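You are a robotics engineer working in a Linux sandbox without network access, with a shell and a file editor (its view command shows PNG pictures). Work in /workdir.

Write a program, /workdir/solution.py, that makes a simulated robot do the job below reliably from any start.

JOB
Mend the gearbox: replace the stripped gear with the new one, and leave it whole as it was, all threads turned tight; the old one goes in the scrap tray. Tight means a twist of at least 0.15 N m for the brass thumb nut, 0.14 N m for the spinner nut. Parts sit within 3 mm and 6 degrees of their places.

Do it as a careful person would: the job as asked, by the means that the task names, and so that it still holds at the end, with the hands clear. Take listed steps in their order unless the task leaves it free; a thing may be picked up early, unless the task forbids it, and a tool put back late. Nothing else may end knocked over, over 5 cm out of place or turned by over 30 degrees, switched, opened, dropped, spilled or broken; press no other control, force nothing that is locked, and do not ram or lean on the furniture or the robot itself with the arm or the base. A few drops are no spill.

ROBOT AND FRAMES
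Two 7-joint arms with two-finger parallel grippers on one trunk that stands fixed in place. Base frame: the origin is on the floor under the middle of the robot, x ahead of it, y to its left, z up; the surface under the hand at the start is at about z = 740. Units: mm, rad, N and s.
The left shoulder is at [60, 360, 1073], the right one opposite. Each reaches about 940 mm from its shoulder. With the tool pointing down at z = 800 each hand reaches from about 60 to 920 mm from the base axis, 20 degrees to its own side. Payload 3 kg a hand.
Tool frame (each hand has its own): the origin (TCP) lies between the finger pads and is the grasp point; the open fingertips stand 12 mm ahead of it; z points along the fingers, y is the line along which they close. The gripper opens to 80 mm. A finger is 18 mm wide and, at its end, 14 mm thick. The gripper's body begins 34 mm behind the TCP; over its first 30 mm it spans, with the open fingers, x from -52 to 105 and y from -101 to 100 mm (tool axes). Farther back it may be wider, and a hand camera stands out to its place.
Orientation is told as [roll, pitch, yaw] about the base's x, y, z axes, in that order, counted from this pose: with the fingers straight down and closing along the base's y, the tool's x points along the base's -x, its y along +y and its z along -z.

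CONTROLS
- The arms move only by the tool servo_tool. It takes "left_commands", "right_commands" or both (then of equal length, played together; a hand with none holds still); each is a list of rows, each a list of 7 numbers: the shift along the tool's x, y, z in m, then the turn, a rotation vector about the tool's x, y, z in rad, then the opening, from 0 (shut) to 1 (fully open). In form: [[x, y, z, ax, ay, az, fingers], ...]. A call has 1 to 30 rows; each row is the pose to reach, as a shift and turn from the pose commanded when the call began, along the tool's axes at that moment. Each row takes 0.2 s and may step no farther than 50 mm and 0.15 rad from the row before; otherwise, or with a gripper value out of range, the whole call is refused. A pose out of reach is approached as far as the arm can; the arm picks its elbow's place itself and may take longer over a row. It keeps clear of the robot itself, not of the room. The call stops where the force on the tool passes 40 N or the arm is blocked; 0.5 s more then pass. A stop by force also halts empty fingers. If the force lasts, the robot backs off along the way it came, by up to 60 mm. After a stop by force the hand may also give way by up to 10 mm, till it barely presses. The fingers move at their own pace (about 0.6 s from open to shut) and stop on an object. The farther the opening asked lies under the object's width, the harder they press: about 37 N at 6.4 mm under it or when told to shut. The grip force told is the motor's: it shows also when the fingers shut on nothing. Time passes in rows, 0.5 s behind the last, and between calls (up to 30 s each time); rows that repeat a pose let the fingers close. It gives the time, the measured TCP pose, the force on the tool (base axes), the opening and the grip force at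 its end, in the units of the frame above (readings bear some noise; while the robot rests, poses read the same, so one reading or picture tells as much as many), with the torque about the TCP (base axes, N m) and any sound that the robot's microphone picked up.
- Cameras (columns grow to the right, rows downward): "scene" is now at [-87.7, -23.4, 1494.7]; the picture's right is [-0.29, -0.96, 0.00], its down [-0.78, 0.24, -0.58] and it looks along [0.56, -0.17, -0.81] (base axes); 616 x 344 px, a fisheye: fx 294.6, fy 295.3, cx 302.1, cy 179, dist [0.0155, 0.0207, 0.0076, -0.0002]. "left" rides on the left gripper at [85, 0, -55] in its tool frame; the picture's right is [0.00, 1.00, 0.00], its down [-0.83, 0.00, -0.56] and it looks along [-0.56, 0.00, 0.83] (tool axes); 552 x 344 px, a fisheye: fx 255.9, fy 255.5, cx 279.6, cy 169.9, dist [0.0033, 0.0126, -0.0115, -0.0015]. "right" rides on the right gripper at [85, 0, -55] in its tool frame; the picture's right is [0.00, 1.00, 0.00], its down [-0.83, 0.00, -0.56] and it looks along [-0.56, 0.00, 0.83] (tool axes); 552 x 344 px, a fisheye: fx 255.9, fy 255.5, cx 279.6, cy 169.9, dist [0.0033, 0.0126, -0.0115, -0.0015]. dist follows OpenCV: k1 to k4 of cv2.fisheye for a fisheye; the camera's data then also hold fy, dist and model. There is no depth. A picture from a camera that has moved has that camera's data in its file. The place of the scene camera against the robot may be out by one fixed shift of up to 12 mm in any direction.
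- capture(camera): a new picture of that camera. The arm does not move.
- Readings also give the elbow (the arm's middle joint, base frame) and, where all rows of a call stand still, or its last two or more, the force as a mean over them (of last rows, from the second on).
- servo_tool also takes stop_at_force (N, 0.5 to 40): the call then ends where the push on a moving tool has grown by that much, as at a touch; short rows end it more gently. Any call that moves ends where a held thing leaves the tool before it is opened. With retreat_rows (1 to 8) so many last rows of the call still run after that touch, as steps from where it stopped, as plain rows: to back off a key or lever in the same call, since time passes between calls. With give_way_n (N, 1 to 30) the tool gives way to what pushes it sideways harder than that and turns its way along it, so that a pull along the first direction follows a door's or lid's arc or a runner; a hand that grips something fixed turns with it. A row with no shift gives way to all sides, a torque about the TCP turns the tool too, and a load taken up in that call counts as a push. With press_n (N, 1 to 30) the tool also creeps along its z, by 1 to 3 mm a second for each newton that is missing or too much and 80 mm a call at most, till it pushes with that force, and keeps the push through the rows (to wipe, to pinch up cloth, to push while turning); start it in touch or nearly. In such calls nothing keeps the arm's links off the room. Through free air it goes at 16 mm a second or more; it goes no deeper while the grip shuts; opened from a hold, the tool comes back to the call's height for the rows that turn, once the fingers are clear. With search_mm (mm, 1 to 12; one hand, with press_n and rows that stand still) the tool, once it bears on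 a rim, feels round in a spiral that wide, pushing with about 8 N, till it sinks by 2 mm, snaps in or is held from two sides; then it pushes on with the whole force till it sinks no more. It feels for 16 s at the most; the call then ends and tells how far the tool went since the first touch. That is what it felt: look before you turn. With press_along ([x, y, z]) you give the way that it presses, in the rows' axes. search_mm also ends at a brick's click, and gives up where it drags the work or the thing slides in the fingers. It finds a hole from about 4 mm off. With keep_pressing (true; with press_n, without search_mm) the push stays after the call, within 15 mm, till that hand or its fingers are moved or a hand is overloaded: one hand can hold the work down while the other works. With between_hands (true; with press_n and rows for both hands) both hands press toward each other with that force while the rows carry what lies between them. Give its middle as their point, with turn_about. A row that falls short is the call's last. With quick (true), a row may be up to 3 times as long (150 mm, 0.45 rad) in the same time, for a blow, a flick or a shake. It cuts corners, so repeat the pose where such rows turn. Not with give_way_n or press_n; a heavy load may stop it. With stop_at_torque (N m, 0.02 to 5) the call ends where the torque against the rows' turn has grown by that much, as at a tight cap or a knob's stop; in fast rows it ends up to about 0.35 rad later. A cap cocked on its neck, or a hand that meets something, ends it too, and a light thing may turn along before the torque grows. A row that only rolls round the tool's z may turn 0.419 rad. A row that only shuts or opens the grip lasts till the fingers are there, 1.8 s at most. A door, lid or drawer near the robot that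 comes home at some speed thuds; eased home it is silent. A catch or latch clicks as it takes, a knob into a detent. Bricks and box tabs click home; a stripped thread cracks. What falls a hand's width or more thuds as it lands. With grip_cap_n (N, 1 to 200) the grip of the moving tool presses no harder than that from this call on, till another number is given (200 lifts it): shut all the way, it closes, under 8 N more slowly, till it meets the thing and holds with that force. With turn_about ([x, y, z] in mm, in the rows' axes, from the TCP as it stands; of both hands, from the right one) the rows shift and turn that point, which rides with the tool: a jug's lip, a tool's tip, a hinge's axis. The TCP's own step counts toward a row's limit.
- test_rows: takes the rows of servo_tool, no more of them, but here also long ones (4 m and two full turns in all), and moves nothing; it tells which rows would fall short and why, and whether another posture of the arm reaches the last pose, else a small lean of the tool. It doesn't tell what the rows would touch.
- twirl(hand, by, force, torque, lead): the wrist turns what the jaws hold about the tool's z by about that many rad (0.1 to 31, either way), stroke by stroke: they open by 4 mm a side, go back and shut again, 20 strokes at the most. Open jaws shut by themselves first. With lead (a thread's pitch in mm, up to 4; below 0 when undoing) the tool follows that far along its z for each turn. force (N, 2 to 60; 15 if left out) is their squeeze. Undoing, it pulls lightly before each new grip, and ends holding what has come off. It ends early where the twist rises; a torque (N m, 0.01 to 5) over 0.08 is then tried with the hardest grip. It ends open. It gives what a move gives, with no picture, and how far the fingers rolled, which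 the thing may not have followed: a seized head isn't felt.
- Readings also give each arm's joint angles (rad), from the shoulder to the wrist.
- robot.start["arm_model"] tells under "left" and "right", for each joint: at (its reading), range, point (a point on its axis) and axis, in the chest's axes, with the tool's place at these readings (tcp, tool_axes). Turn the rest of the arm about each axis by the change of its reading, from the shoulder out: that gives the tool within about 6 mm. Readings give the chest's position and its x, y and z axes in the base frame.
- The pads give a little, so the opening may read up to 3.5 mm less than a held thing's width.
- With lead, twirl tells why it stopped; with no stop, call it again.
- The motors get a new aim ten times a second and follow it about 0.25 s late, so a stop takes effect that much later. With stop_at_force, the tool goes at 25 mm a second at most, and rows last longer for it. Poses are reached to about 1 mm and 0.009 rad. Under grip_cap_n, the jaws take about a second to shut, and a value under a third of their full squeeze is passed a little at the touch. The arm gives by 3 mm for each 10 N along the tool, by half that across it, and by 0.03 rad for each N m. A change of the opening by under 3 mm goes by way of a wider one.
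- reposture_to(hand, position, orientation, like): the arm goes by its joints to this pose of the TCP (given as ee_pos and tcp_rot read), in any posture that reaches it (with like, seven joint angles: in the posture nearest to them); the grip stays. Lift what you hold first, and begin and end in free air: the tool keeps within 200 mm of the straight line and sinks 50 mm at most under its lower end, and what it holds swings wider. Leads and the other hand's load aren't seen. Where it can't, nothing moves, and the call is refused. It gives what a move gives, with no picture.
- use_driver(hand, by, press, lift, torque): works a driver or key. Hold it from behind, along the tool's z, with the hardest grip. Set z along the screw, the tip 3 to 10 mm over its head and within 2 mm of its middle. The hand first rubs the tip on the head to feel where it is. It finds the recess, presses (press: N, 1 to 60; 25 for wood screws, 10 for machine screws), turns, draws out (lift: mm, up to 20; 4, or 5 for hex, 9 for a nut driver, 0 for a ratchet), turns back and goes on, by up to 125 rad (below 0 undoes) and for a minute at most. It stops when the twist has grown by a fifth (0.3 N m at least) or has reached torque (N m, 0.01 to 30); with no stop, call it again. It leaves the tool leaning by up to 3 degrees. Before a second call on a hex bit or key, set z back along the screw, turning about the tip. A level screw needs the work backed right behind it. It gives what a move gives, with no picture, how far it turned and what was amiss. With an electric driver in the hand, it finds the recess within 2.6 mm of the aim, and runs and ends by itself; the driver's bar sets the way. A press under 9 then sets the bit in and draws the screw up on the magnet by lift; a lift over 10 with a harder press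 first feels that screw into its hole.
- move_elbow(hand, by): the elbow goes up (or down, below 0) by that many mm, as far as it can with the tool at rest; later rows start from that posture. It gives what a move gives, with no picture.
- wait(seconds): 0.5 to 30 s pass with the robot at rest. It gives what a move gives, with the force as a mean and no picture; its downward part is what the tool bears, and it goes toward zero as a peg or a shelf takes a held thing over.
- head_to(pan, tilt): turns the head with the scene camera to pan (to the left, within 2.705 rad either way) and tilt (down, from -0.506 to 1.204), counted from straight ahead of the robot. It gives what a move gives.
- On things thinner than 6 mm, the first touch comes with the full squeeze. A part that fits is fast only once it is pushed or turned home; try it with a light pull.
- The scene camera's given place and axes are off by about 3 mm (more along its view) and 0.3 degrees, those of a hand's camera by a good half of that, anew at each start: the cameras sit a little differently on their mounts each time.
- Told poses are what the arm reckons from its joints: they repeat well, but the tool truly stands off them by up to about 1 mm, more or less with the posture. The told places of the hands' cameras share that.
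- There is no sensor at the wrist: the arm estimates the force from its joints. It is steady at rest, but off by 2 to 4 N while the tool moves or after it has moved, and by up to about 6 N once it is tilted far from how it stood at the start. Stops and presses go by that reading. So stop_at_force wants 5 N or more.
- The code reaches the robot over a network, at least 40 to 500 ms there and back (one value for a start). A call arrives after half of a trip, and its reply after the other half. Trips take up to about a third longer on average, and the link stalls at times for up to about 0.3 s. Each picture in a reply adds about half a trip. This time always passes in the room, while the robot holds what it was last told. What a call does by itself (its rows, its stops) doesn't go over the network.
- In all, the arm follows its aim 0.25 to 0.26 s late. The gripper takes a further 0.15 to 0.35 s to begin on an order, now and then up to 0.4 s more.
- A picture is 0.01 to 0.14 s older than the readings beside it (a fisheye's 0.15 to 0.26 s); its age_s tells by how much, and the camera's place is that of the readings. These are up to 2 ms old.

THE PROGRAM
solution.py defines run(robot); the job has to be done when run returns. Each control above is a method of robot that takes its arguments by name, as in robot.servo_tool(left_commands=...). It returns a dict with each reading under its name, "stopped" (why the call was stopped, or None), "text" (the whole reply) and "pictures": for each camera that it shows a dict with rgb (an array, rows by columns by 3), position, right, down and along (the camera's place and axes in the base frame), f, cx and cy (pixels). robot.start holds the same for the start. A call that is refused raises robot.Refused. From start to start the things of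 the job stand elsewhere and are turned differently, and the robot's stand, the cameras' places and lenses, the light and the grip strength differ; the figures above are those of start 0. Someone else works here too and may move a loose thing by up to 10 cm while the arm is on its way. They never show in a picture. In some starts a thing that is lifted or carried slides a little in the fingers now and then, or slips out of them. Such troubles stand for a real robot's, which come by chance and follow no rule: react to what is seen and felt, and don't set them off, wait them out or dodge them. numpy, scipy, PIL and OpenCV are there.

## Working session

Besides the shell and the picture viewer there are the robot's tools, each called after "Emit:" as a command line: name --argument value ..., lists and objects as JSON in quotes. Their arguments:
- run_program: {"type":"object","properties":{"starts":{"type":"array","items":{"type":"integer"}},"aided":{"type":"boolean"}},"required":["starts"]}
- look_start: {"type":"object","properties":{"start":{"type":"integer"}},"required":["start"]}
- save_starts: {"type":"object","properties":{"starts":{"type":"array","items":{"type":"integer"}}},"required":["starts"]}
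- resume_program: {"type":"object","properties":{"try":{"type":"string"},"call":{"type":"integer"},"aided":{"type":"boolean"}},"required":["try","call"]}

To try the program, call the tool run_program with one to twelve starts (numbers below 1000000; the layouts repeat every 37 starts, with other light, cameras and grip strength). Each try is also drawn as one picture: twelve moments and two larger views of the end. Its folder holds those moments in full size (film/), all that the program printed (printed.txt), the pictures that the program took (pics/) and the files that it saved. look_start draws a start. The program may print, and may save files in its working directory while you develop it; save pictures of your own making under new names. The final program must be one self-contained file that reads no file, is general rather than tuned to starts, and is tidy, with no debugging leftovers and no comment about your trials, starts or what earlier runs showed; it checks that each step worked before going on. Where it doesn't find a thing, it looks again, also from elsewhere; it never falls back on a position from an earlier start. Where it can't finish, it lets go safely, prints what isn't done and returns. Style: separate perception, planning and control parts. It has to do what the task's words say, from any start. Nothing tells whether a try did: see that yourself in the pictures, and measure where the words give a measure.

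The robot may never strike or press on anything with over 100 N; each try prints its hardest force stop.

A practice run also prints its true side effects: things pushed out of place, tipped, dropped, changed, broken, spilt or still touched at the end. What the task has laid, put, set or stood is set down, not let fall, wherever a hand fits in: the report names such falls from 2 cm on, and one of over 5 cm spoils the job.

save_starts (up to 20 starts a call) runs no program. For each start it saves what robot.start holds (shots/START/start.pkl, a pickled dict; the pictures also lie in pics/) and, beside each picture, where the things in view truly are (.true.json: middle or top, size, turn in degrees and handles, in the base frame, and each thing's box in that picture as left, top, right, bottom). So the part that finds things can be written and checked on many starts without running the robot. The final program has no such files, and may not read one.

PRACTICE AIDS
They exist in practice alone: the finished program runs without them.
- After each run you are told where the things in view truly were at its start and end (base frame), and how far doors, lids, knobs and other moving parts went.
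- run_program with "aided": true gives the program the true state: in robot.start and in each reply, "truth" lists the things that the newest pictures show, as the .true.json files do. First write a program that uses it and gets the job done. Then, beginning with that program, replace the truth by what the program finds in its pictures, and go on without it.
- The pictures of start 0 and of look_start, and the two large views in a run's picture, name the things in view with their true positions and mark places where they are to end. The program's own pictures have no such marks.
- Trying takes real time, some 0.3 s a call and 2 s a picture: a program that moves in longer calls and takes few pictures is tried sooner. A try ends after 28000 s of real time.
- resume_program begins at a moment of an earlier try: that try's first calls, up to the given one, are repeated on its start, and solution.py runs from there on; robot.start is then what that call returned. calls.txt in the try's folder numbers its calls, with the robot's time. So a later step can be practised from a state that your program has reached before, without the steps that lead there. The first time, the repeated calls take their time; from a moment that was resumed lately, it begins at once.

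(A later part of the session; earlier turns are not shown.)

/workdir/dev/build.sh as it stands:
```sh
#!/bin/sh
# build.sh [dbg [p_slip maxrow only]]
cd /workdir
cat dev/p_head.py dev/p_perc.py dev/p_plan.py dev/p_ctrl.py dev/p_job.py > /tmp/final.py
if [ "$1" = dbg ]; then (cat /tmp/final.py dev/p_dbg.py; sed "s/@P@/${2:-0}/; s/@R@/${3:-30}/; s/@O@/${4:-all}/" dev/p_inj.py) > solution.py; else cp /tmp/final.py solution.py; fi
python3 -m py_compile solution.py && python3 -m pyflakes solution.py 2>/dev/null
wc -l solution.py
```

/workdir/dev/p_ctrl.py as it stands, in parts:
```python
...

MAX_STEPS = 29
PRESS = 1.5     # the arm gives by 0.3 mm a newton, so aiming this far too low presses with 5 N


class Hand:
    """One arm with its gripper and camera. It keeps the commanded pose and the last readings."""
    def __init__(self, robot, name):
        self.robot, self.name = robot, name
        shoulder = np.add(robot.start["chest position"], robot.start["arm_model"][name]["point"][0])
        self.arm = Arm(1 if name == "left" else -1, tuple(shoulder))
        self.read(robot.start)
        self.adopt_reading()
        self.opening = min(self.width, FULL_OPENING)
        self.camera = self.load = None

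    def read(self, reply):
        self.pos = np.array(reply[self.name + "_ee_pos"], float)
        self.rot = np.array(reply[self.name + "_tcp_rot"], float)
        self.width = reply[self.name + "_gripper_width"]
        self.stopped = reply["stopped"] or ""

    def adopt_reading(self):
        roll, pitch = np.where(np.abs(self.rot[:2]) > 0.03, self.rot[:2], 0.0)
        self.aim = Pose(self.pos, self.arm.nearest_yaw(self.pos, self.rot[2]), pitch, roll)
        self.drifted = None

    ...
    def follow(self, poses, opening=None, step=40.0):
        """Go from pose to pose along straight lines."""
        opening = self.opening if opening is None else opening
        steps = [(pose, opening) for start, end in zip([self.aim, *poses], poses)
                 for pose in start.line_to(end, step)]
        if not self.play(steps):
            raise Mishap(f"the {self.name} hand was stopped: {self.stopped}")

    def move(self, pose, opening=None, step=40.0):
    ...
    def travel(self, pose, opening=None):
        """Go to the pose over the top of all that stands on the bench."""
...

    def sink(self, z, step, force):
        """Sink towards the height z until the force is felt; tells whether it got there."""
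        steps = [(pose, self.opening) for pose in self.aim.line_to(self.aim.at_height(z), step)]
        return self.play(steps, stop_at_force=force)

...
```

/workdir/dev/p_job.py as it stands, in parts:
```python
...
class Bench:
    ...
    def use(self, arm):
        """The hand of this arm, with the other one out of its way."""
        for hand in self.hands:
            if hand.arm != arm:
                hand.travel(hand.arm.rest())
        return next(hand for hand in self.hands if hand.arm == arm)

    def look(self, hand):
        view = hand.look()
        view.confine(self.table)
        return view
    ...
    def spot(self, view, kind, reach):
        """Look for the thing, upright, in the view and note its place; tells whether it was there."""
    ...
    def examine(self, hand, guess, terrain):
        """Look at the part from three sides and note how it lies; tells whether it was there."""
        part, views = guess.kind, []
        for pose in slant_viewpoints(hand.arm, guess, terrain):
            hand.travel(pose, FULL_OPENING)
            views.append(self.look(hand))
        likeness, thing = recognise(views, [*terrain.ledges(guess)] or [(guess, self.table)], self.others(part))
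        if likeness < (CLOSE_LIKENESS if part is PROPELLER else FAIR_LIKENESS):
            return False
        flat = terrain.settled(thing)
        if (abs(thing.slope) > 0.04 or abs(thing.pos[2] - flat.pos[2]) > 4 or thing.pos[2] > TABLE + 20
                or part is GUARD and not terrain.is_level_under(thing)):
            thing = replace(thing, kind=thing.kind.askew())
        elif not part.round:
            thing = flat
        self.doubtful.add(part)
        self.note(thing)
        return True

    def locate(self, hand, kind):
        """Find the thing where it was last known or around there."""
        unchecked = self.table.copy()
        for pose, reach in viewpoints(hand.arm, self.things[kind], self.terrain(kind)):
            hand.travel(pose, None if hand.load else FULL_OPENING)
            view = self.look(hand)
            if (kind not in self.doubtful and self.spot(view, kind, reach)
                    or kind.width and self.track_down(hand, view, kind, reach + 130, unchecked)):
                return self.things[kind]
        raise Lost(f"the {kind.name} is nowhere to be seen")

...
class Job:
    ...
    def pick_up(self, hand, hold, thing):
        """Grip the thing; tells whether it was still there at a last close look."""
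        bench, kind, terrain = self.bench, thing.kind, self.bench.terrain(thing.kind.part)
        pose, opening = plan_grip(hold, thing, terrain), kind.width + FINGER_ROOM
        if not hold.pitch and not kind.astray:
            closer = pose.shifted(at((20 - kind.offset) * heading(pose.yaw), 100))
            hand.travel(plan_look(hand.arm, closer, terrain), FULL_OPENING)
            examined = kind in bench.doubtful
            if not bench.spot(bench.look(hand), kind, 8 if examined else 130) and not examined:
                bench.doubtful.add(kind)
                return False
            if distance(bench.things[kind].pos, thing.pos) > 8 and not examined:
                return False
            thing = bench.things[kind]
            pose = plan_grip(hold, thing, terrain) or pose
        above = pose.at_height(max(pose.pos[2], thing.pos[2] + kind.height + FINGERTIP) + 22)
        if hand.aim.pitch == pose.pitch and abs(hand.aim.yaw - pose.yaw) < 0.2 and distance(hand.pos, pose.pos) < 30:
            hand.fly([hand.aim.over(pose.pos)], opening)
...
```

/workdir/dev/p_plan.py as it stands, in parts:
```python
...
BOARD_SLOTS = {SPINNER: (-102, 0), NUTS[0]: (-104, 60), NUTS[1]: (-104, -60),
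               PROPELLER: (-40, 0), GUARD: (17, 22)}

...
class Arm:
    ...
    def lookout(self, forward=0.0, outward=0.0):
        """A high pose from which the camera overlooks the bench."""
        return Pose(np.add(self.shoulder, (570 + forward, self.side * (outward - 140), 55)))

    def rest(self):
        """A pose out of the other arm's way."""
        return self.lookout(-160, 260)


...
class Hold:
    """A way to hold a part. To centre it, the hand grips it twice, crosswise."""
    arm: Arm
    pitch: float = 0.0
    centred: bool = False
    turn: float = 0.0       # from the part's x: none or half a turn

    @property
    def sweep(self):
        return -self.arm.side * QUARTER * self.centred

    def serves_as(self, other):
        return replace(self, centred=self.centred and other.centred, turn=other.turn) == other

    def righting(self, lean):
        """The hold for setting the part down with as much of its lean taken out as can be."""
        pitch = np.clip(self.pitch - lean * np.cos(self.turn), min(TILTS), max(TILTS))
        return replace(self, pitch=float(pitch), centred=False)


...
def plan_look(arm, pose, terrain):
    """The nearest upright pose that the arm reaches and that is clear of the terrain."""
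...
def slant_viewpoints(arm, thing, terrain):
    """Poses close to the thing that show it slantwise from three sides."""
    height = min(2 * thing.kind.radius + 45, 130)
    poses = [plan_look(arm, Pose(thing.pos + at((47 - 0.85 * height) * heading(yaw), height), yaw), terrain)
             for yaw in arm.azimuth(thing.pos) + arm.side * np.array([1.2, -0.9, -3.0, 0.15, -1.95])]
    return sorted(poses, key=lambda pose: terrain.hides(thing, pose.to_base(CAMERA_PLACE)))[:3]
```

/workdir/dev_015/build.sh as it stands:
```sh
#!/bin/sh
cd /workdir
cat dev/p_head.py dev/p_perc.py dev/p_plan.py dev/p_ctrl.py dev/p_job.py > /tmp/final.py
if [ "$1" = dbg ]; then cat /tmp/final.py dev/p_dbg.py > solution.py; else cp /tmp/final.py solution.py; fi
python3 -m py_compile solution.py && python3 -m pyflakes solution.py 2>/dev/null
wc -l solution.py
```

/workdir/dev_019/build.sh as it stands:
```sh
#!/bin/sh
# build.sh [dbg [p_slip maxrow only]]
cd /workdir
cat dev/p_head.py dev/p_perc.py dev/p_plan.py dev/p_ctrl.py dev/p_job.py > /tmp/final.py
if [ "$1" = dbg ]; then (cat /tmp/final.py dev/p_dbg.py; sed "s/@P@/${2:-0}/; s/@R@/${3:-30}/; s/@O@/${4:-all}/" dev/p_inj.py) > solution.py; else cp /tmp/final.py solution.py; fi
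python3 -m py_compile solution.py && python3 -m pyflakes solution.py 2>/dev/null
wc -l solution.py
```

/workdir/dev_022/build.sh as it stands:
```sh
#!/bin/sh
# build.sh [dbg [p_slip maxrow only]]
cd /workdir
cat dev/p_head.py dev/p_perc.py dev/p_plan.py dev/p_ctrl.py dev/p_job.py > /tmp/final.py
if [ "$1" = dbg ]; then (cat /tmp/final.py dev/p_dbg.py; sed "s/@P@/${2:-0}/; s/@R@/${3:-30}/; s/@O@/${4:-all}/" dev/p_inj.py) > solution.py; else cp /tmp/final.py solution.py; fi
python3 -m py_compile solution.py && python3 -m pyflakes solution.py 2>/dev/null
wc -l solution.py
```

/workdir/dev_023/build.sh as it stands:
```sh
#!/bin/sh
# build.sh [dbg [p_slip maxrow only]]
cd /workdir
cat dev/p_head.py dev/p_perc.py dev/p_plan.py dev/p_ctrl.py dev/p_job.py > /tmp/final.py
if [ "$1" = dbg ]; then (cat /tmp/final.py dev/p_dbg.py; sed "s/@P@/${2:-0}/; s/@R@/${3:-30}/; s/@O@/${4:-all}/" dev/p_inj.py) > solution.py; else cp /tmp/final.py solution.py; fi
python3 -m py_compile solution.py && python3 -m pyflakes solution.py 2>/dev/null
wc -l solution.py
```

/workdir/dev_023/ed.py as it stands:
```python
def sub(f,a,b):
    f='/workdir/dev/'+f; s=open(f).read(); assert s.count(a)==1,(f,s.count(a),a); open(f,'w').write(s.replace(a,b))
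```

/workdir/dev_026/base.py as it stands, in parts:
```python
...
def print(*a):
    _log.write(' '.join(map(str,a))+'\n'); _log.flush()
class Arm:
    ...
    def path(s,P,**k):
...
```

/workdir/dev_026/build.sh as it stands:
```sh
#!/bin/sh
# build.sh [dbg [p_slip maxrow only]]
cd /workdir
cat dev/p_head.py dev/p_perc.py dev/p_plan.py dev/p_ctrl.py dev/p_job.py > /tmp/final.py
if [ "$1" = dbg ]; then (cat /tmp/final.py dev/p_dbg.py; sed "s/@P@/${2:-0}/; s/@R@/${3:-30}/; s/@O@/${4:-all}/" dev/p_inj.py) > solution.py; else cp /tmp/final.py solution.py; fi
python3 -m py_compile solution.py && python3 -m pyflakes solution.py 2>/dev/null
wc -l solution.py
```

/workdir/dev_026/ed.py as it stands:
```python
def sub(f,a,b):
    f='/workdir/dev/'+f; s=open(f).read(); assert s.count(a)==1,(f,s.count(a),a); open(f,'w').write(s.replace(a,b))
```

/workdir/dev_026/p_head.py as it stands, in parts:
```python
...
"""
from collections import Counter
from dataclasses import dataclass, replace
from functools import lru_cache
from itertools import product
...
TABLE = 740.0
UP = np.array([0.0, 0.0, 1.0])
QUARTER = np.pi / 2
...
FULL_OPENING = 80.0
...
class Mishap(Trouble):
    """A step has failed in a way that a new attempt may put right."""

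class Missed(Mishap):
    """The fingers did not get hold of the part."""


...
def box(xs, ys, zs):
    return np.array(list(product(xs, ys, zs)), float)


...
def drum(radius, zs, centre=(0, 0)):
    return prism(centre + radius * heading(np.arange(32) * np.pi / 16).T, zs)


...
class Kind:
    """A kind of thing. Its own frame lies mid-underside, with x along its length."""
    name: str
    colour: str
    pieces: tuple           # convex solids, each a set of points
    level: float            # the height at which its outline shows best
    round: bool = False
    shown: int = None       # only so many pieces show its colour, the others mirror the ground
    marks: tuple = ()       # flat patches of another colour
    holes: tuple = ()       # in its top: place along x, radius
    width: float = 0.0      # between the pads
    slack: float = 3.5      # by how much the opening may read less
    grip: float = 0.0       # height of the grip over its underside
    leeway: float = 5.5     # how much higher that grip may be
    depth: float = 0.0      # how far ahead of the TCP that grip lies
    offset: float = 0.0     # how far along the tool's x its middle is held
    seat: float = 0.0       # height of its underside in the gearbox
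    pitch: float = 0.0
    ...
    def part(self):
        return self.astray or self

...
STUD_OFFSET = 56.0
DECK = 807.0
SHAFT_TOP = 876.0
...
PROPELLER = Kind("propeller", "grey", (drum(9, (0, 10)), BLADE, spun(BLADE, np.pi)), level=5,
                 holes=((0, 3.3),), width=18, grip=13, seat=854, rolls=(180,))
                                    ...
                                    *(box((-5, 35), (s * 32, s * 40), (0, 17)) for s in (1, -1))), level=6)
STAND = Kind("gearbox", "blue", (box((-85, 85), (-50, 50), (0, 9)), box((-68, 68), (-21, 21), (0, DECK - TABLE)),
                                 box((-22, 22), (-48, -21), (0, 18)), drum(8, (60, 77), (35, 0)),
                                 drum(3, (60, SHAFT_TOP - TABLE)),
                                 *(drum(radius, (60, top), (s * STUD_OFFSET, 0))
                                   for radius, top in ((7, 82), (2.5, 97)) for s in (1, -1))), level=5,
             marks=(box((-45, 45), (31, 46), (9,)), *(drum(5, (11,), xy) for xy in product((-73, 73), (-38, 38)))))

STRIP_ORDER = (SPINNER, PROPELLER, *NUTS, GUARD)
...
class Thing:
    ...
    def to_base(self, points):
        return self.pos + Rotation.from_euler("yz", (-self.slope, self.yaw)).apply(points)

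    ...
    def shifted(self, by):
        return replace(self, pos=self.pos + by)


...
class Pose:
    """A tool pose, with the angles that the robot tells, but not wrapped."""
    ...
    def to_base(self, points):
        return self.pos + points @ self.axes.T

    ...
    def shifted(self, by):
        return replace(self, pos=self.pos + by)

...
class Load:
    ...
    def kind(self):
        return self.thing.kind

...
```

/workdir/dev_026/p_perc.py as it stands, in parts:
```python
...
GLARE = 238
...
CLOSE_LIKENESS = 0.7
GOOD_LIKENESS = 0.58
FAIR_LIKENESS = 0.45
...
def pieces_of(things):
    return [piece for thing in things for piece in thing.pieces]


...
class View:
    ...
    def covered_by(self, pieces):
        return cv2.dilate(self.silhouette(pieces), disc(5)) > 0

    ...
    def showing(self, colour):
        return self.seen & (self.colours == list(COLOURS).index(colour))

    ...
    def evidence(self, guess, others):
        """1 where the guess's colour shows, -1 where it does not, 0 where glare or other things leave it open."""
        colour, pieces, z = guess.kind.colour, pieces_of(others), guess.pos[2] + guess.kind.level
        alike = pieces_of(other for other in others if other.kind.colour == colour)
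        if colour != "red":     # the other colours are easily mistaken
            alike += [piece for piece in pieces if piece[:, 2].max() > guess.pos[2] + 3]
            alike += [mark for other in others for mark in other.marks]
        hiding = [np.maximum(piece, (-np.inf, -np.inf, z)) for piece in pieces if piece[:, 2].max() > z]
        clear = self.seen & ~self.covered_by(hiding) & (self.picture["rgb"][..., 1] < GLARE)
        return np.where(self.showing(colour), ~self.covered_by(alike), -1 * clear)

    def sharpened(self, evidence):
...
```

View /workdir/runs/029_start114/film.png

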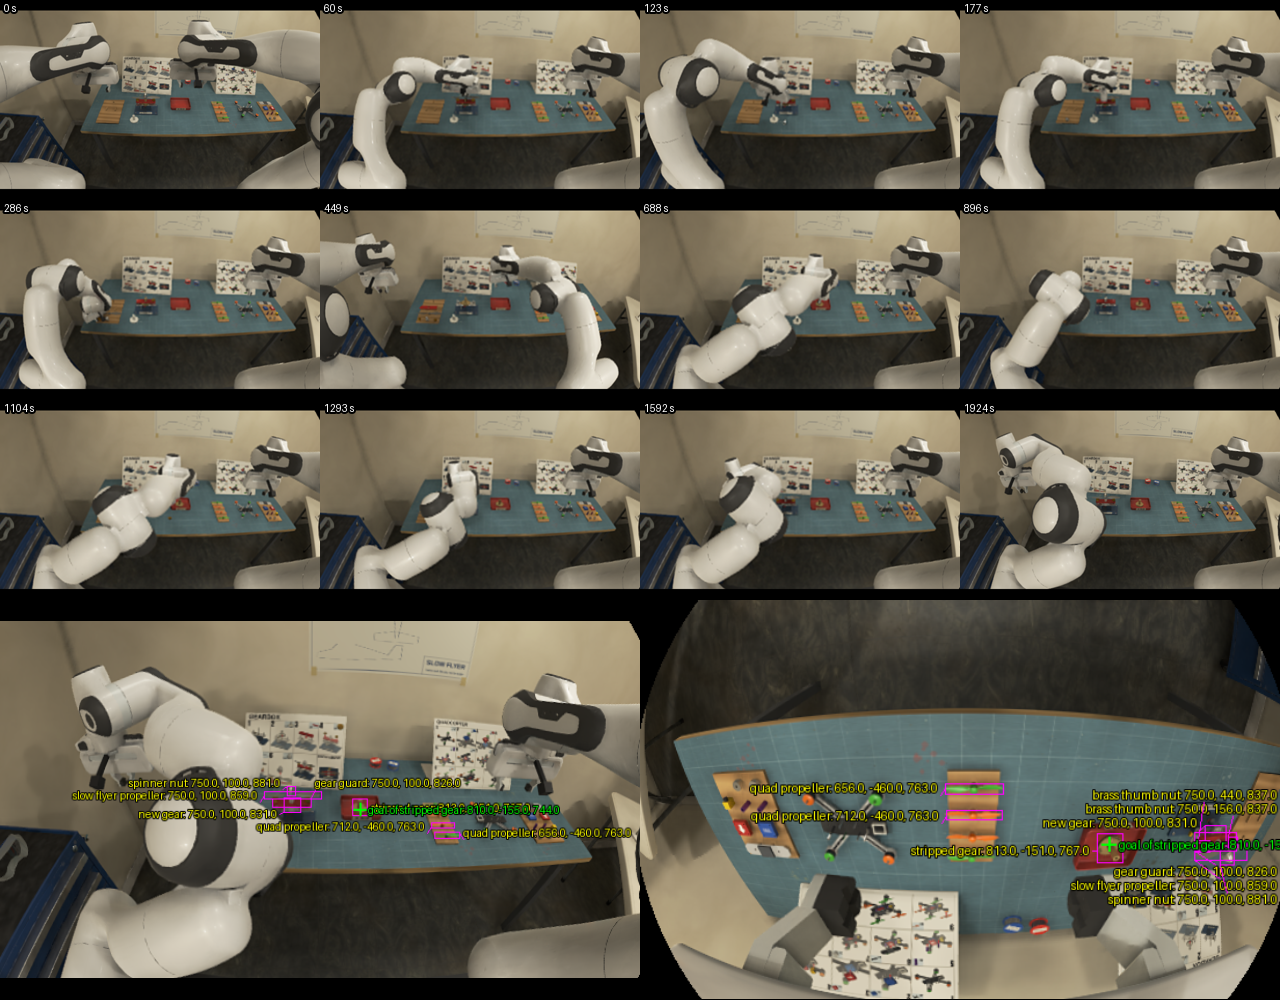

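```bash
cd /workdir && python3 - <<'E'
import sys
sys.path.insert(0,'/workdir/dev')
from ed import sub
# model
sub('p_head.py','''from collections import Counter
''','''from collections import Counter
from contextlib import suppress
''')
sub('p_head.py','''class Missed(Mishap):
''','''class Stopped(Mishap):
    """A move has ended short of its goal."""


class Missed(Mishap):
''')
sub('p_head.py','''    marks: tuple = ()       # flat patches of another colour
''','''    marks: tuple = ()       # pale patches on it
    fittings: tuple = ()    # those of its pieces that may pass for brass
''')
sub('p_head.py','''STAND = Kind("gearbox", "blue", (box((-85, 85), (-50, 50), (0, 9)), box((-68, 68), (-21, 21), (0, DECK - TABLE)),
                                 box((-22, 22), (-48, -21), (0, 18)), drum(8, (60, 77), (35, 0)),
                                 drum(3, (60, SHAFT_TOP - TABLE)),
                                 *(drum(radius, (60, top), (s * STUD_OFFSET, 0))
                                   for radius, top in ((7, 82), (2.5, 97)) for s in (1, -1))), level=5,
             marks=(box((-45, 45), (31, 46), (9,)), *(drum(5, (11,), xy) for xy in product((-73, 73), (-38, 38)))))
''','''PLUG, PINION = box((-22, 22), (-48, -21), (0, 18)), drum(8, (60, 77), (35, 0))
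STAND = Kind("gearbox", "blue",
             (box((-85, 85), (-50, 50), (0, 9)), box((-68, 68), (-21, 21), (0, DECK - TABLE)),
              drum(3, (60, SHAFT_TOP - TABLE)), PLUG, PINION,
              *(drum(radius, (60, top), (s * STUD_OFFSET, 0))
                for radius, top in ((7, 82), (2.5, 97)) for s in (1, -1))),
             level=5, fittings=(PLUG, PINION),
             marks=(box((-45, 45), (31, 46), (9,)),
                    *(drum(5, (11,), xy) for xy in product((-73, 73), (-38, 38)))))
''')
sub('p_head.py','''    @property
    def marks(self):
        return [self.to_base(mark) for mark in self.kind.marks]

''','''    def passing_for(self, other):
        """Those of its pieces and patches that may be mistaken for the other thing."""
        colour = other.kind.colour
        if colour == self.kind.colour:
            return self.pieces
        if colour == "red":
            return []
        if colour == "brass" and self.kind.fittings:
            return [self.to_base(piece) for piece in self.kind.fittings]
        return ([piece for piece in self.pieces if piece[:, 2].max() > other.pos[2] + 3]
                + [self.to_base(mark) for mark in self.kind.marks])

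''')
sub('p_perc.py','''        colour, pieces, z = guess.kind.colour, pieces_of(others), guess.pos[2] + guess.kind.level
        alike = pieces_of(other for other in others if other.kind.colour == colour)
        if colour != "red":     # the other colours are easily mistaken
            alike += [piece for piece in pieces if piece[:, 2].max() > guess.pos[2] + 3]
            alike += [mark for other in others for mark in other.marks]
        hiding = [np.maximum(piece, (-np.inf, -np.inf, z)) for piece in pieces if piece[:, 2].max() > z]
        clear = self.seen & ~self.covered_by(hiding) & (self.picture["rgb"][..., 1] < GLARE)
        return np.where(self.showing(colour), ~self.covered_by(alike), -1 * clear)
''','''        z = guess.pos[2] + guess.kind.level
        alike = [piece for other in others for piece in other.passing_for(guess)]
        hiding = [np.maximum(piece, (-np.inf, -np.inf, z))
                  for piece in pieces_of(others) if piece[:, 2].max() > z]
        clear = self.seen & ~self.covered_by(hiding) & (self.picture["rgb"][..., 1] < GLARE)
        return np.where(self.showing(guess.kind.colour), ~self.covered_by(alike), -1 * clear)
''')
# plan
sub('p_plan.py','GUARD: (17, 22)','GUARD: (17, 27)')
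sub('p_plan.py','''        """A pose out of the other arm's way."""
        return self.lookout(-160, 260)
''','''        """A pose out of the other arm's way, far enough out for the elbow to stay ahead of the shoulder."""
        return self.lookout(-10, 300).shifted(-115 * UP)
''')
# control
sub('p_ctrl.py','''        self.read(robot.start)
        self.adopt_reading()
''','''        self.read(robot.start)
        self.adopt_reading()
        self.easy_joints = self.joints
''')
sub('p_ctrl.py','''        self.width = reply[self.name + "_gripper_width"]
''','''        self.joints = [float(angle) for angle in reply[self.name + "_joint angles"]]
        self.width = reply[self.name + "_gripper_width"]
''')
sub('p_ctrl.py','''            raise Mishap(f"the {self.name} hand was stopped: {self.stopped}")
''','''            raise Stopped(f"the {self.name} hand was stopped: {self.stopped}")
''')
sub('p_ctrl.py','''    def sink(self, z, step, force):
''','''    def unwind(self):
        """Bring back an elbow that has swung round, as that narrows what the wrist can do."""
        if abs(self.joints[2]) > QUARTER and not self.load:
            self.travel(self.arm.lookout())
            with suppress(self.robot.Refused):
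                self.read(self.robot.reposture_to(hand=self.name, position=self.aim.pos.tolist(),
                                                  orientation=[0.0, 0.0, 0.0], like=self.easy_joints))
                self.adopt_reading()

    def sink(self, z, step, force):
''')
# job
sub('p_job.py','''        """The hand of this arm, with the other one out of its way."""
        for hand in self.hands:
            if hand.arm != arm:
                hand.travel(hand.arm.rest())
        return next(hand for hand in self.hands if hand.arm == arm)

    def look(self, hand):
        view = hand.look()
''','''        """The hand of this arm, ready for work and with the other one out of its way."""
        other, hand = sorted(self.hands, key=lambda hand: hand.arm == arm)
        other.travel(other.arm.rest())
        hand.unwind()
        return hand

    def look(self, hand, pose):
        """A view of the table from the pose, or from as near it as the hand gets."""
        with suppress(Stopped):
            hand.travel(pose, None if hand.load else FULL_OPENING)
        view = hand.look()
''')
sub('p_job.py','''        part, views = guess.kind, []
        for pose in slant_viewpoints(hand.arm, guess, terrain):
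            hand.travel(pose, FULL_OPENING)
            views.append(self.look(hand))
''','''        part = guess.kind
        views = [self.look(hand, pose) for pose in slant_viewpoints(hand.arm, guess, terrain)]
''')
sub('p_job.py','''        if likeness < (CLOSE_LIKENESS if part is PROPELLER else FAIR_LIKENESS):
''','''        if likeness < (CLOSE_LIKENESS if part.colour == "grey" else GOOD_LIKENESS):
''')
sub('p_job.py','''            hand.travel(pose, None if hand.load else FULL_OPENING)
            view = self.look(hand)
            if (kind not''','''            view = self.look(hand, pose)
            if (kind not''')
sub('p_job.py','''            hand.travel(plan_look(hand.arm, closer, terrain), FULL_OPENING)
            examined = kind in bench.doubtful
            if not bench.spot(bench.look(hand), kind, 8 if examined else 130) and not examined:
''','''            view, examined = bench.look(hand, plan_look(hand.arm, closer, terrain)), kind in bench.doubtful
            if not bench.spot(view, kind, 8 if examined else 130) and not examined:
''')
E
grep -n "\.look(" dev/p_job.py dev/*.py | grep -v "^dev/p_job" | head; sh dev/build.sh; cat >> solution.py <<'E'


def run(robot):
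    np.set_printoptions(precision=2, suppress=True)
    for name in ('left', 'right'):
        h = Hand(robot, name); s = h.arm.side
        def P(t): print(name, t, h.pos, np.array(h.joints), h.stopped[:60])
        h.travel(h.arm.lookout()); P('lookout')
        for k in range(2):
            h.travel(h.arm.rest()); P('rest')
            h.travel(Pose(np.array([625., -46 * s, 928]), -0.6 * s)); P('work')
        h.travel(h.arm.lookout(-160, 260)); P('old rest')
        h.travel(Pose(np.array([625., -46 * s, 928]), -0.6 * s)); P('work')
        h.unwind(); P('unwound')
        h.travel(Pose(np.array([625., -46 * s, 928]), -0.6 * s)); P('work')
        h.travel(h.arm.rest()); P('rest')
E
```

```text
1868 solution.py
```

Emit:
run_program --starts '[10]' --aided true

```text
start 10: the program crashed; ended at 11 s after 3 calls; force stops 0; side effects: none; picture: runs/030_start10/film.png
truly, at the start (base frame, mm): new gear middle [764.0, -35.0, 763.0], turned -43.0 degrees; gear guard middle [750.0, 250.0, 826.0], turned -90.0 degrees; slow flyer propeller middle [750.0, 250.0, 859.0], turned -90.0 degrees; brass thumb nut middle [750.0, 306.0, 837.0], turned -90.0 degrees; brass thumb nut middle [750.0, 194.0, 837.0], turned -90.0 degrees; spinner nut middle [750.0, 250.0, 880.0], turned -90.0 degrees; stripped gear middle [750.0, 250.0, 831.0], turned -90.0 degrees; scrap tray top [629.0, 121.0, 744.0], turned 115.0 degrees; scrap tray middle [629.0, 121.0, 754.0], turned 115.0 degrees
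truly, at the end (base frame, mm): new gear middle [764.0, -35.0, 763.0], turned -43.0 degrees; gear guard middle [750.0, 250.0, 826.0], turned -90.0 degrees; slow flyer propeller middle [750.0, 250.0, 859.0], turned -90.0 degrees; brass thumb nut middle [750.0, 306.0, 837.0], turned -90.0 degrees; brass thumb nut middle [750.0, 194.0, 837.0], turned -90.0 degrees; spinner nut middle [750.0, 250.0, 880.0], turned -90.0 degrees; stripped gear middle [750.0, 250.0, 831.0], turned -90.0 degrees; scrap tray top [629.0, 121.0, 744.0], turned 115.0 degrees; scrap tray middle [629.0, 121.0, 754.0], turned 115.0 degrees; quad propeller middle [656.0, -310.0, 763.0], turned -90.0 degrees; quad propeller middle [712.0, -310.0, 763.0], turned -90.0 degrees; propeller board middle [740.0, -310.0, 752.0], turned -90.0 degrees; quad propeller middle [768.0, -310.0, 763.0], turned -90.0 degrees
left lookout [ 629.5  219.7 1128.4] [ 0.1   0.09  0.14  1.81 -0.01  1.25  0.25] 
left rest [ 619.4  519.9 1012.4] [-0.18  0.16 -0.1   2.02  0.02  0.96 -0.3 ] 
Traceback (most recent call last):
  File "solution.py", line 1879, in run
    h.travel(Pose(np.array([625., -46 * s, 928]), -0.6 * s)); P('work')
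    ~~~~~~~~^^^^^^^^^^^^^^^^^^^^^^^^^^^^^^^^^^^^^^^^^^^^^^^^
  File "solution.py", line 1169, in travel
    self.fly([goal], opening)
    ~~~~~~~~^^^^^^^^^^^^^^^^^
  File "solution.py", line 1157, in fly
    self.follow(poses, opening, step)
    ~~~~~~~~~~~^^^^^^^^^^^^^^^^^^^^^^
  File "solution.py", line 1150, in follow
    raise Stopped(f"the {self.name} hand was stopped: {self.stopped}")
<run_path>.Stopped: the left hand was stopped: it fell short
```

```bash
cd /workdir && python3 - <<'E'
s=open('solution.py').read()
s=s.replace("""    for name in ('left', 'right'):
        h = Hand(robot, name); s = h.arm.side
""","""    H = [Hand(robot, 'left'), Hand(robot, 'right')]
    for h in H:
        h.travel(h.arm.lookout()); h.travel(h.arm.rest())
    for h in H:
        name = h.name; s = h.arm.side
""")
open('solution.py','w').write(s)
E
```

```text
(no output)
```

Emit:
run_program --starts '[10]' --aided true

```text
start 10: the program ran to its end; ended at 68 s after 20 calls; force stops 0; side effects: none; picture: runs/031_start10/film.png
truly, at the start (base frame, mm): new gear middle [764.0, -35.0, 763.0], turned -43.0 degrees; gear guard middle [750.0, 250.0, 826.0], turned -90.0 degrees; slow flyer propeller middle [750.0, 250.0, 859.0], turned -90.0 degrees; brass thumb nut middle [750.0, 306.0, 837.0], turned -90.0 degrees; brass thumb nut middle [750.0, 194.0, 837.0], turned -90.0 degrees; spinner nut middle [750.0, 250.0, 880.0], turned -90.0 degrees; stripped gear middle [750.0, 250.0, 831.0], turned -90.0 degrees; scrap tray top [629.0, 121.0, 744.0], turned 115.0 degrees; scrap tray middle [629.0, 121.0, 754.0], turned 115.0 degrees
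truly, at the end (base frame, mm): new gear middle [764.0, -35.0, 763.0], turned -43.0 degrees; gear guard middle [750.0, 250.0, 826.0], turned -90.0 degrees; slow flyer propeller middle [750.0, 250.0, 859.0], turned -90.0 degrees; brass thumb nut middle [750.0, 306.0, 837.0], turned -90.0 degrees; brass thumb nut middle [750.0, 194.0, 837.0], turned -90.0 degrees; spinner nut middle [750.0, 250.0, 880.0], turned -90.0 degrees; stripped gear middle [750.0, 250.0, 831.0], turned -90.0 degrees; scrap tray top [629.0, 121.0, 744.0], turned 115.0 degrees; drive parts board middle [730.0, 515.0, 752.0], turned -90.0 degrees; quadcopter frame middle [750.0, -550.0, 767.0], turned -90.0 degrees; quad propeller middle [656.0, -310.0, 763.0], turned -90.0 degrees; quad propeller middle [712.0, -310.0, 763.0], turned -90.0 degrees; alloy thumb nut middle [643.0, -745.0, 757.0], turned -90.0 degrees; spacer sleeve middle [695.0, -745.0, 763.0], turned -90.0 degrees; quad propeller middle [768.0, -310.0, 763.0], turned -90.0 degrees; propeller board middle [740.0, -310.0, 752.0], turned -90.0 degrees
left lookout [ 629.8  220.4 1127.5] [ 0.11  0.09  0.14  1.82 -0.02  1.24  0.25] 
left rest [ 619.9  519.9 1012.7] [-0.18  0.16 -0.1   2.02  0.02  0.96 -0.3 ] 
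left work [625.9 -46.1 927.2] [ 0.42  0.61  0.25  1.58 -0.17  0.96  0.12] 
left rest [ 621.   520.1 1013.6] [-0.18  0.17 -0.1   2.01  0.02  0.97 -0.29] 
left work [625.4 -45.9 928.2] [ 0.42  0.61  0.25  1.58 -0.18  0.97  0.13] 
left old rest [ 470.5  480.3 1126.8] [-0.12 -0.41 -0.15  2.34 -0.06  1.21 -0.23] 
left work [625.7 -45.8 927.4] [ 0.41  0.62  0.26  1.58 -0.19  0.97  0.13] 
left unwound [625.7 -45.8 927.4] [ 0.41  0.62  0.26  1.58 -0.19  0.97  0.13] 
left work [625.7 -45.8 927.4] [ 0.41  0.62  0.26  1.58 -0.19  0.97  0.13] 
left rest [ 620.2  519.2 1011.7] [-0.19  0.16 -0.09  2.02  0.02  0.96 -0.29] 
right lookout [ 629.5 -220.2 1127. ] [ 0.3   0.08 -0.06  1.82  0.    1.24  0.24] 
right rest [ 621.  -519.9 1013.9] [-0.01  0.17 -0.28  2.01  0.06  0.97 -0.32] 
right work [624.1  46.4 926.5] [ 0.57  0.6   0.07  1.58 -0.05  0.96  0.06] 
right rest [ 621.4 -520.  1012.2] [-0.01  0.17 -0.28  2.01  0.06  0.97 -0.33] 
right work [625.6  45.8 927.3] [ 0.57  0.6   0.06  1.58 -0.05  0.96  0.05] 
right old rest [ 469.9 -480.7 1126.5] [ 0.1  -0.43 -0.34  2.35 -0.15  1.21 -0.17] 
right work [626.5  44.6 927.2] [ 0.57  0.6   0.06  1.58 -0.04  0.96  0.04] 
right unwound [626.5  44.6 927.2] [ 0.57  0.6   0.06  1.58 -0.04  0.96  0.04] 
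right work [626.5  44.6 927.2] [ 0.57  0.6   0.06  1.58 -0.04  0.96  0.04] 
right rest [ 621.1 -519.1 1011.8] [ 0.    0.17 -0.29  2.02  0.06  0.96 -0.32]
```

```bash
cd /workdir && sh dev/build.sh && cat >> solution.py <<'E'


def run(robot):
    np.set_printoptions(precision=2, suppress=True)
    H = [Hand(robot, 'left'), Hand(robot, 'right')]
    for h in H:
        h.travel(h.arm.lookout()); h.travel(h.arm.rest())
    for h in H:
        name = h.name; s = h.arm.side
        def P(t): print(name, t, h.pos, h.rot, np.array(h.joints), h.stopped[:60])
        for rest in (h.arm.rest(), h.arm.lookout(-160, 260)):
            h.travel(Pose(np.array([660., -62 * s, 928]), -3.6 * s)); P('wound')
            h.travel(rest); P('rest')
            h.travel(Pose(np.array([625., -46 * s, 928]), -0.6 * s)); P('work')
        h.unwind(); P('unwound')
        h.travel(Pose(np.array([625., -46 * s, 928]), -0.6 * s)); P('work')
        h.travel(h.arm.rest()); P('rest')
E
```

```text
1868 solution.py
```

Emit:
run_program --starts '[10]' --aided true

```text
start 10: the program ran to its end; ended at 84 s after 18 calls; force stops 0; side effects: none; picture: runs/032_start10/film.png
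truly, at the start (base frame, mm): new gear middle [764.0, -35.0, 763.0], turned -43.0 degrees; gear guard middle [750.0, 250.0, 826.0], turned -90.0 degrees; slow flyer propeller middle [750.0, 250.0, 859.0], turned -90.0 degrees; brass thumb nut middle [750.0, 306.0, 837.0], turned -90.0 degrees; brass thumb nut middle [750.0, 194.0, 837.0], turned -90.0 degrees; spinner nut middle [750.0, 250.0, 880.0], turned -90.0 degrees; stripped gear middle [750.0, 250.0, 831.0], turned -90.0 degrees; scrap tray top [629.0, 121.0, 744.0], turned 115.0 degrees; scrap tray middle [629.0, 121.0, 754.0], turned 115.0 degrees
truly, at the end (base frame, mm): new gear middle [764.0, -35.0, 763.0], turned -43.0 degrees; gear guard middle [750.0, 250.0, 826.0], turned -90.0 degrees; slow flyer propeller middle [750.0, 250.0, 859.0], turned -90.0 degrees; brass thumb nut middle [750.0, 306.0, 837.0], turned -90.0 degrees; brass thumb nut middle [750.0, 194.0, 837.0], turned -90.0 degrees; spinner nut middle [750.0, 250.0, 880.0], turned -90.0 degrees; stripped gear middle [750.0, 250.0, 831.0], turned -90.0 degrees; scrap tray top [629.0, 121.0, 744.0], turned 115.0 degrees; drive parts board middle [730.0, 515.0, 752.0], turned -90.0 degrees; quadcopter frame middle [750.0, -550.0, 767.0], turned -90.0 degrees; quad propeller middle [656.0, -310.0, 763.0], turned -90.0 degrees; quad propeller middle [712.0, -310.0, 763.0], turned -90.0 degrees; alloy thumb nut middle [643.0, -745.0, 757.0], turned -90.0 degrees; spacer sleeve middle [695.0, -745.0, 763.0], turned -90.0 degrees; quad propeller middle [768.0, -310.0, 763.0], turned -90.0 degrees; propeller board middle [740.0, -310.0, 752.0], turned -90.0 degrees
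left wound [659.8 -62.3 927.3] [-0.   -0.    2.69] [ 0.24  0.8   0.53  1.35 -0.42  1.1  -2.78] 
left rest [ 620.6  519.5 1011.6] [-0.   -0.01 -0.  ] [-0.2   0.16 -0.08  2.02  0.02  0.96 -0.29] 
left work [625.5 -44.2 928.3] [ 0.   0.  -0.6] [ 0.4   0.61  0.27  1.58 -0.18  0.98  0.13] 
left wound [659.5 -62.5 927.1] [ 0.   -0.    2.69] [ 0.11  0.87  0.72  1.34 -0.58  1.15 -2.7 ] 
left rest [ 470.3  480.2 1127.5] [-0. -0.  0.] [-0.72 -0.44  0.38  2.34  0.17  1.22 -0.43] 
left work [623.5 -46.1 927.7] [ 0.    0.   -0.61] [ 0.06  0.74  0.72  1.56 -0.54  1.05  0.32] 
left unwound [623.5 -46.1 927.7] [ 0.    0.   -0.61] [ 0.06  0.74  0.72  1.56 -0.54  1.05  0.32] 
left work [623.5 -46.1 927.7] [ 0.    0.   -0.61] [ 0.06  0.74  0.72  1.56 -0.54  1.05  0.32] 
left rest [ 619.2  520.5 1012. ] [-0.01 -0.    0.  ] [-0.9   0.2   0.64  2.02 -0.13  0.96 -0.19] 
right wound [659.4  61.2 926.7] [ 0.01 -0.   -2.68] [ 0.36  0.76  0.35  1.36 -0.28  1.07 -2.85] 
right rest [ 618.6 -519.5 1010.9] [ 0.   -0.   -0.01] [ 0.01  0.17 -0.3   2.03  0.06  0.95 -0.32] 
right work [624.   46.9 928. ] [-0.    0.01  0.6 ] [ 0.57  0.6   0.07  1.58 -0.05  0.97  0.05] 
right wound [659.1  62.  927.5] [ 0.    0.   -2.68] [ 0.21  0.81  0.57  1.36 -0.45  1.1  -2.76] 
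right rest [ 468.7 -480.5 1126.7] [ 0.01  0.   -0.  ] [-0.48 -0.41  0.17  2.35  0.08  1.21 -0.35] 
right work [625.   45.8 927.6] [-0.   -0.01  0.6 ] [ 0.18  0.67  0.55  1.58 -0.4   1.    0.25] 
right unwound [625.   45.8 927.6] [-0.   -0.01  0.6 ] [ 0.18  0.67  0.55  1.58 -0.4   1.    0.25] 
right work [625.   45.8 927.6] [-0.   -0.01  0.6 ] [ 0.18  0.67  0.55  1.58 -0.4   1.    0.25] 
right rest [ 620.6 -518.5 1013.3] [-0.  0.  0.] [-0.51  0.17  0.24  2.02 -0.05  0.96 -0.24]
```

```bash
cd /workdir && python3 - <<'E'
import sys
sys.path.insert(0,'/workdir/dev')
from ed import sub
sub('p_ctrl.py','abs(self.joints[2]) > QUARTER and','abs(self.joints[2]) > ELBOW_SWING and')
sub('p_ctrl.py','''MAX_STEPS = 29
''','''MAX_STEPS = 29
ELBOW_SWING = 1.25
''')
E
sh dev/build.sh && cat >> solution.py <<'E'


def run(robot):
    np.set_printoptions(precision=2, suppress=True)
    H = [Hand(robot, 'left'), Hand(robot, 'right')]
    for h in H:
        h.travel(h.arm.lookout()); h.travel(h.arm.rest())
    for h in H:
        name = h.name; s = h.arm.side
        def P(t): print(name, t, h.pos, h.rot, np.array(h.joints), h.stopped[:60])
        for k in range(4):
            h.travel(Pose(np.array([660., -62 * s, 928]), -3.6 * s))
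            h.travel(h.arm.lookout(-160, 260))
        h.travel(Pose(np.array([625., -46 * s, 928]), -0.6 * s)); P('work')
        h.unwind(); P('unwound')
        h.travel(Pose(np.array([625., -46 * s, 928]), -0.6 * s)); P('work')
        h.travel(h.arm.rest()); P('rest')
E
```

```text
1869 solution.py
```

Emit:
run_program --starts '[10]' --aided true

```text
start 10: the program ran to its end; ended at 124 s after 24 calls; force stops 0; side effects: none; picture: runs/033_start10/film.png
truly, at the start (base frame, mm): new gear middle [764.0, -35.0, 763.0], turned -43.0 degrees; gear guard middle [750.0, 250.0, 826.0], turned -90.0 degrees; slow flyer propeller middle [750.0, 250.0, 859.0], turned -90.0 degrees; brass thumb nut middle [750.0, 306.0, 837.0], turned -90.0 degrees; brass thumb nut middle [750.0, 194.0, 837.0], turned -90.0 degrees; spinner nut middle [750.0, 250.0, 880.0], turned -90.0 degrees; stripped gear middle [750.0, 250.0, 831.0], turned -90.0 degrees; scrap tray top [629.0, 121.0, 744.0], turned 115.0 degrees; scrap tray middle [629.0, 121.0, 754.0], turned 115.0 degrees
truly, at the end (base frame, mm): new gear middle [764.0, -35.0, 763.0], turned -43.0 degrees; gear guard middle [750.0, 250.0, 826.0], turned -90.0 degrees; slow flyer propeller middle [750.0, 250.0, 859.0], turned -90.0 degrees; brass thumb nut middle [750.0, 306.0, 837.0], turned -90.0 degrees; brass thumb nut middle [750.0, 194.0, 837.0], turned -90.0 degrees; spinner nut middle [750.0, 250.0, 880.0], turned -90.0 degrees; stripped gear middle [750.0, 250.0, 831.0], turned -90.0 degrees; scrap tray top [629.0, 121.0, 744.0], turned 115.0 degrees; drive parts board middle [730.0, 515.0, 752.0], turned -90.0 degrees; quadcopter frame middle [750.0, -550.0, 767.0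], turned -90.0 degrees; quad propeller middle [656.0, -310.0, 763.0], turned -90.0 degrees; quad propeller middle [712.0, -310.0, 763.0], turned -90.0 degrees; alloy thumb nut middle [643.0, -745.0, 757.0], turned -90.0 degrees; spacer sleeve middle [695.0, -745.0, 763.0], turned -90.0 degrees; quad propeller middle [768.0, -310.0, 763.0], turned -90.0 degrees; propeller board middle [740.0, -310.0, 752.0], turned -90.0 degrees
left work [623.2 -46.4 926.8] [ 0.    0.01 -0.6 ] [ 0.2   0.67  0.52  1.57 -0.38  1.01  0.24] 
left unwound [623.2 -46.4 926.8] [ 0.    0.01 -0.6 ] [ 0.2   0.67  0.52  1.57 -0.38  1.01  0.24] 
left work [623.2 -46.4 926.8] [ 0.    0.01 -0.6 ] [ 0.2   0.67  0.52  1.57 -0.38  1.01  0.24] 
left rest [ 620.9  520.2 1012.1] [-0.  0. -0.] [-0.48  0.17  0.21  2.01 -0.04  0.97 -0.26] 
right work [623.3  47.2 926.7] [-0.   0.   0.6] [ 0.38  0.62  0.3   1.58 -0.21  0.97  0.15] 
right unwound [623.3  47.2 926.7] [-0.   0.   0.6] [ 0.38  0.62  0.3   1.58 -0.21  0.97  0.15] 
right work [623.3  47.2 926.7] [-0.   0.   0.6] [ 0.38  0.62  0.3   1.58 -0.21  0.97  0.15] 
right rest [ 620.2 -520.1 1011.6] [0. 0. 0.] [-0.23  0.16 -0.05  2.02  0.01  0.96 -0.29]
```

```bash
cd /workdir && sh dev/build.sh && cat >> solution.py <<'E'


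def run(robot):
    np.set_printoptions(precision=2, suppress=True)
    H = [Hand(robot, 'left'), Hand(robot, 'right')]
    for h in H:
        h.travel(h.arm.lookout()); h.travel(h.arm.rest())
    for h in H:
        name = h.name; s = h.arm.side
        def P(t): print(name, t, h.pos, h.rot, np.array(h.joints), h.stopped[:60])
        h.travel(h.arm.lookout())
        r = robot.reposture_to(hand=name, position=h.aim.pos.tolist(), orientation=[0, 0, 0], like=[-2.0, -0.3, 2.2, 1.8, 0.3, 1.2, 0]); h.read(r); h.adopt_reading(); P('flipped')
        h.travel(Pose(np.array([625., -46 * s, 928]), -0.6 * s)); P('work')
        h.joints[2] = max(h.joints[2], 2)
        h.unwind(); P('unwound')
        h.travel(Pose(np.array([625., -46 * s, 928]), -0.6 * s)); P('work')
        h.travel(h.arm.rest()); P('rest')
E
```

```text
1869 solution.py
```

Emit:
run_program --starts '[10]' --aided true

```text
start 10: the program ran to its end; ended at 55 s after 18 calls; force stops 0; side effects: none; picture: runs/034_start10/film.png
truly, at the start (base frame, mm): new gear middle [764.0, -35.0, 763.0], turned -43.0 degrees; gear guard middle [750.0, 250.0, 826.0], turned -90.0 degrees; slow flyer propeller middle [750.0, 250.0, 859.0], turned -90.0 degrees; brass thumb nut middle [750.0, 306.0, 837.0], turned -90.0 degrees; brass thumb nut middle [750.0, 194.0, 837.0], turned -90.0 degrees; spinner nut middle [750.0, 250.0, 880.0], turned -90.0 degrees; stripped gear middle [750.0, 250.0, 831.0], turned -90.0 degrees; scrap tray top [629.0, 121.0, 744.0], turned 115.0 degrees; scrap tray middle [629.0, 121.0, 754.0], turned 115.0 degrees
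truly, at the end (base frame, mm): new gear middle [764.0, -35.0, 763.0], turned -43.0 degrees; gear guard middle [750.0, 250.0, 826.0], turned -90.0 degrees; slow flyer propeller middle [750.0, 250.0, 859.0], turned -90.0 degrees; brass thumb nut middle [750.0, 306.0, 837.0], turned -90.0 degrees; brass thumb nut middle [750.0, 194.0, 837.0], turned -90.0 degrees; spinner nut middle [750.0, 250.0, 880.0], turned -90.0 degrees; stripped gear middle [750.0, 250.0, 831.0], turned -90.0 degrees; scrap tray top [629.0, 121.0, 744.0], turned 115.0 degrees; drive parts board middle [730.0, 515.0, 752.0], turned -90.0 degrees; quadcopter frame middle [750.0, -550.0, 767.0], turned -90.0 degrees; quad propeller middle [656.0, -310.0, 763.0], turned -90.0 degrees; quad propeller middle [712.0, -310.0, 763.0], turned -90.0 degrees; alloy thumb nut middle [643.0, -745.0, 757.0], turned -90.0 degrees; spacer sleeve middle [695.0, -745.0, 763.0], turned -90.0 degrees; quad propeller middle [768.0, -310.0, 763.0], turned -90.0 degrees; propeller board middle [740.0, -310.0, 752.0], turned -90.0 degrees
left flipped [ 629.9  219.7 1127.6] [-0.  0.  0.] [-1.84 -0.19  2.    1.81  0.18  1.25  0.12] 
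left work [625.3 -45.5 928.5] [-0.   0.  -0.6] [-1.96 -0.73  2.43  1.56  0.53  1.05 -0.27] 
left unwound [ 629.6  220.2 1128.3] [ 0. -0.  0.] [ 0.25  0.08 -0.01  1.82  0.    1.24  0.24] 
left work [625.2 -45.9 928. ] [-0.   0.  -0.6] [ 0.51  0.6   0.13  1.58 -0.09  0.96  0.07] 
left rest [ 619.9  520.  1013.4] [-0. -0.  0.] [-0.07  0.16 -0.22  2.02  0.05  0.96 -0.31] 
right flipped [ 630.1 -220.  1128.1] [-0.  0.  0.] [-1.83 -0.19  2.    1.81  0.18  1.25  0.12] 
right work [624.7  45.8 927.5] [0.  0.  0.6] [-1.96 -0.73  2.44  1.56  0.52  1.04 -0.27] 
right unwound [ 630.3 -220.  1128.4] [0. 0. 0.] [ 0.15  0.09  0.09  1.81 -0.    1.24  0.24] 
right work [624.6  46.4 928.8] [ 0.  -0.   0.6] [ 0.41  0.61  0.25  1.58 -0.17  0.97  0.12] 
right rest [ 619.8 -519.  1013. ] [0.   0.01 0.  ] [-0.18  0.16 -0.1   2.01  0.02  0.97 -0.29]
```

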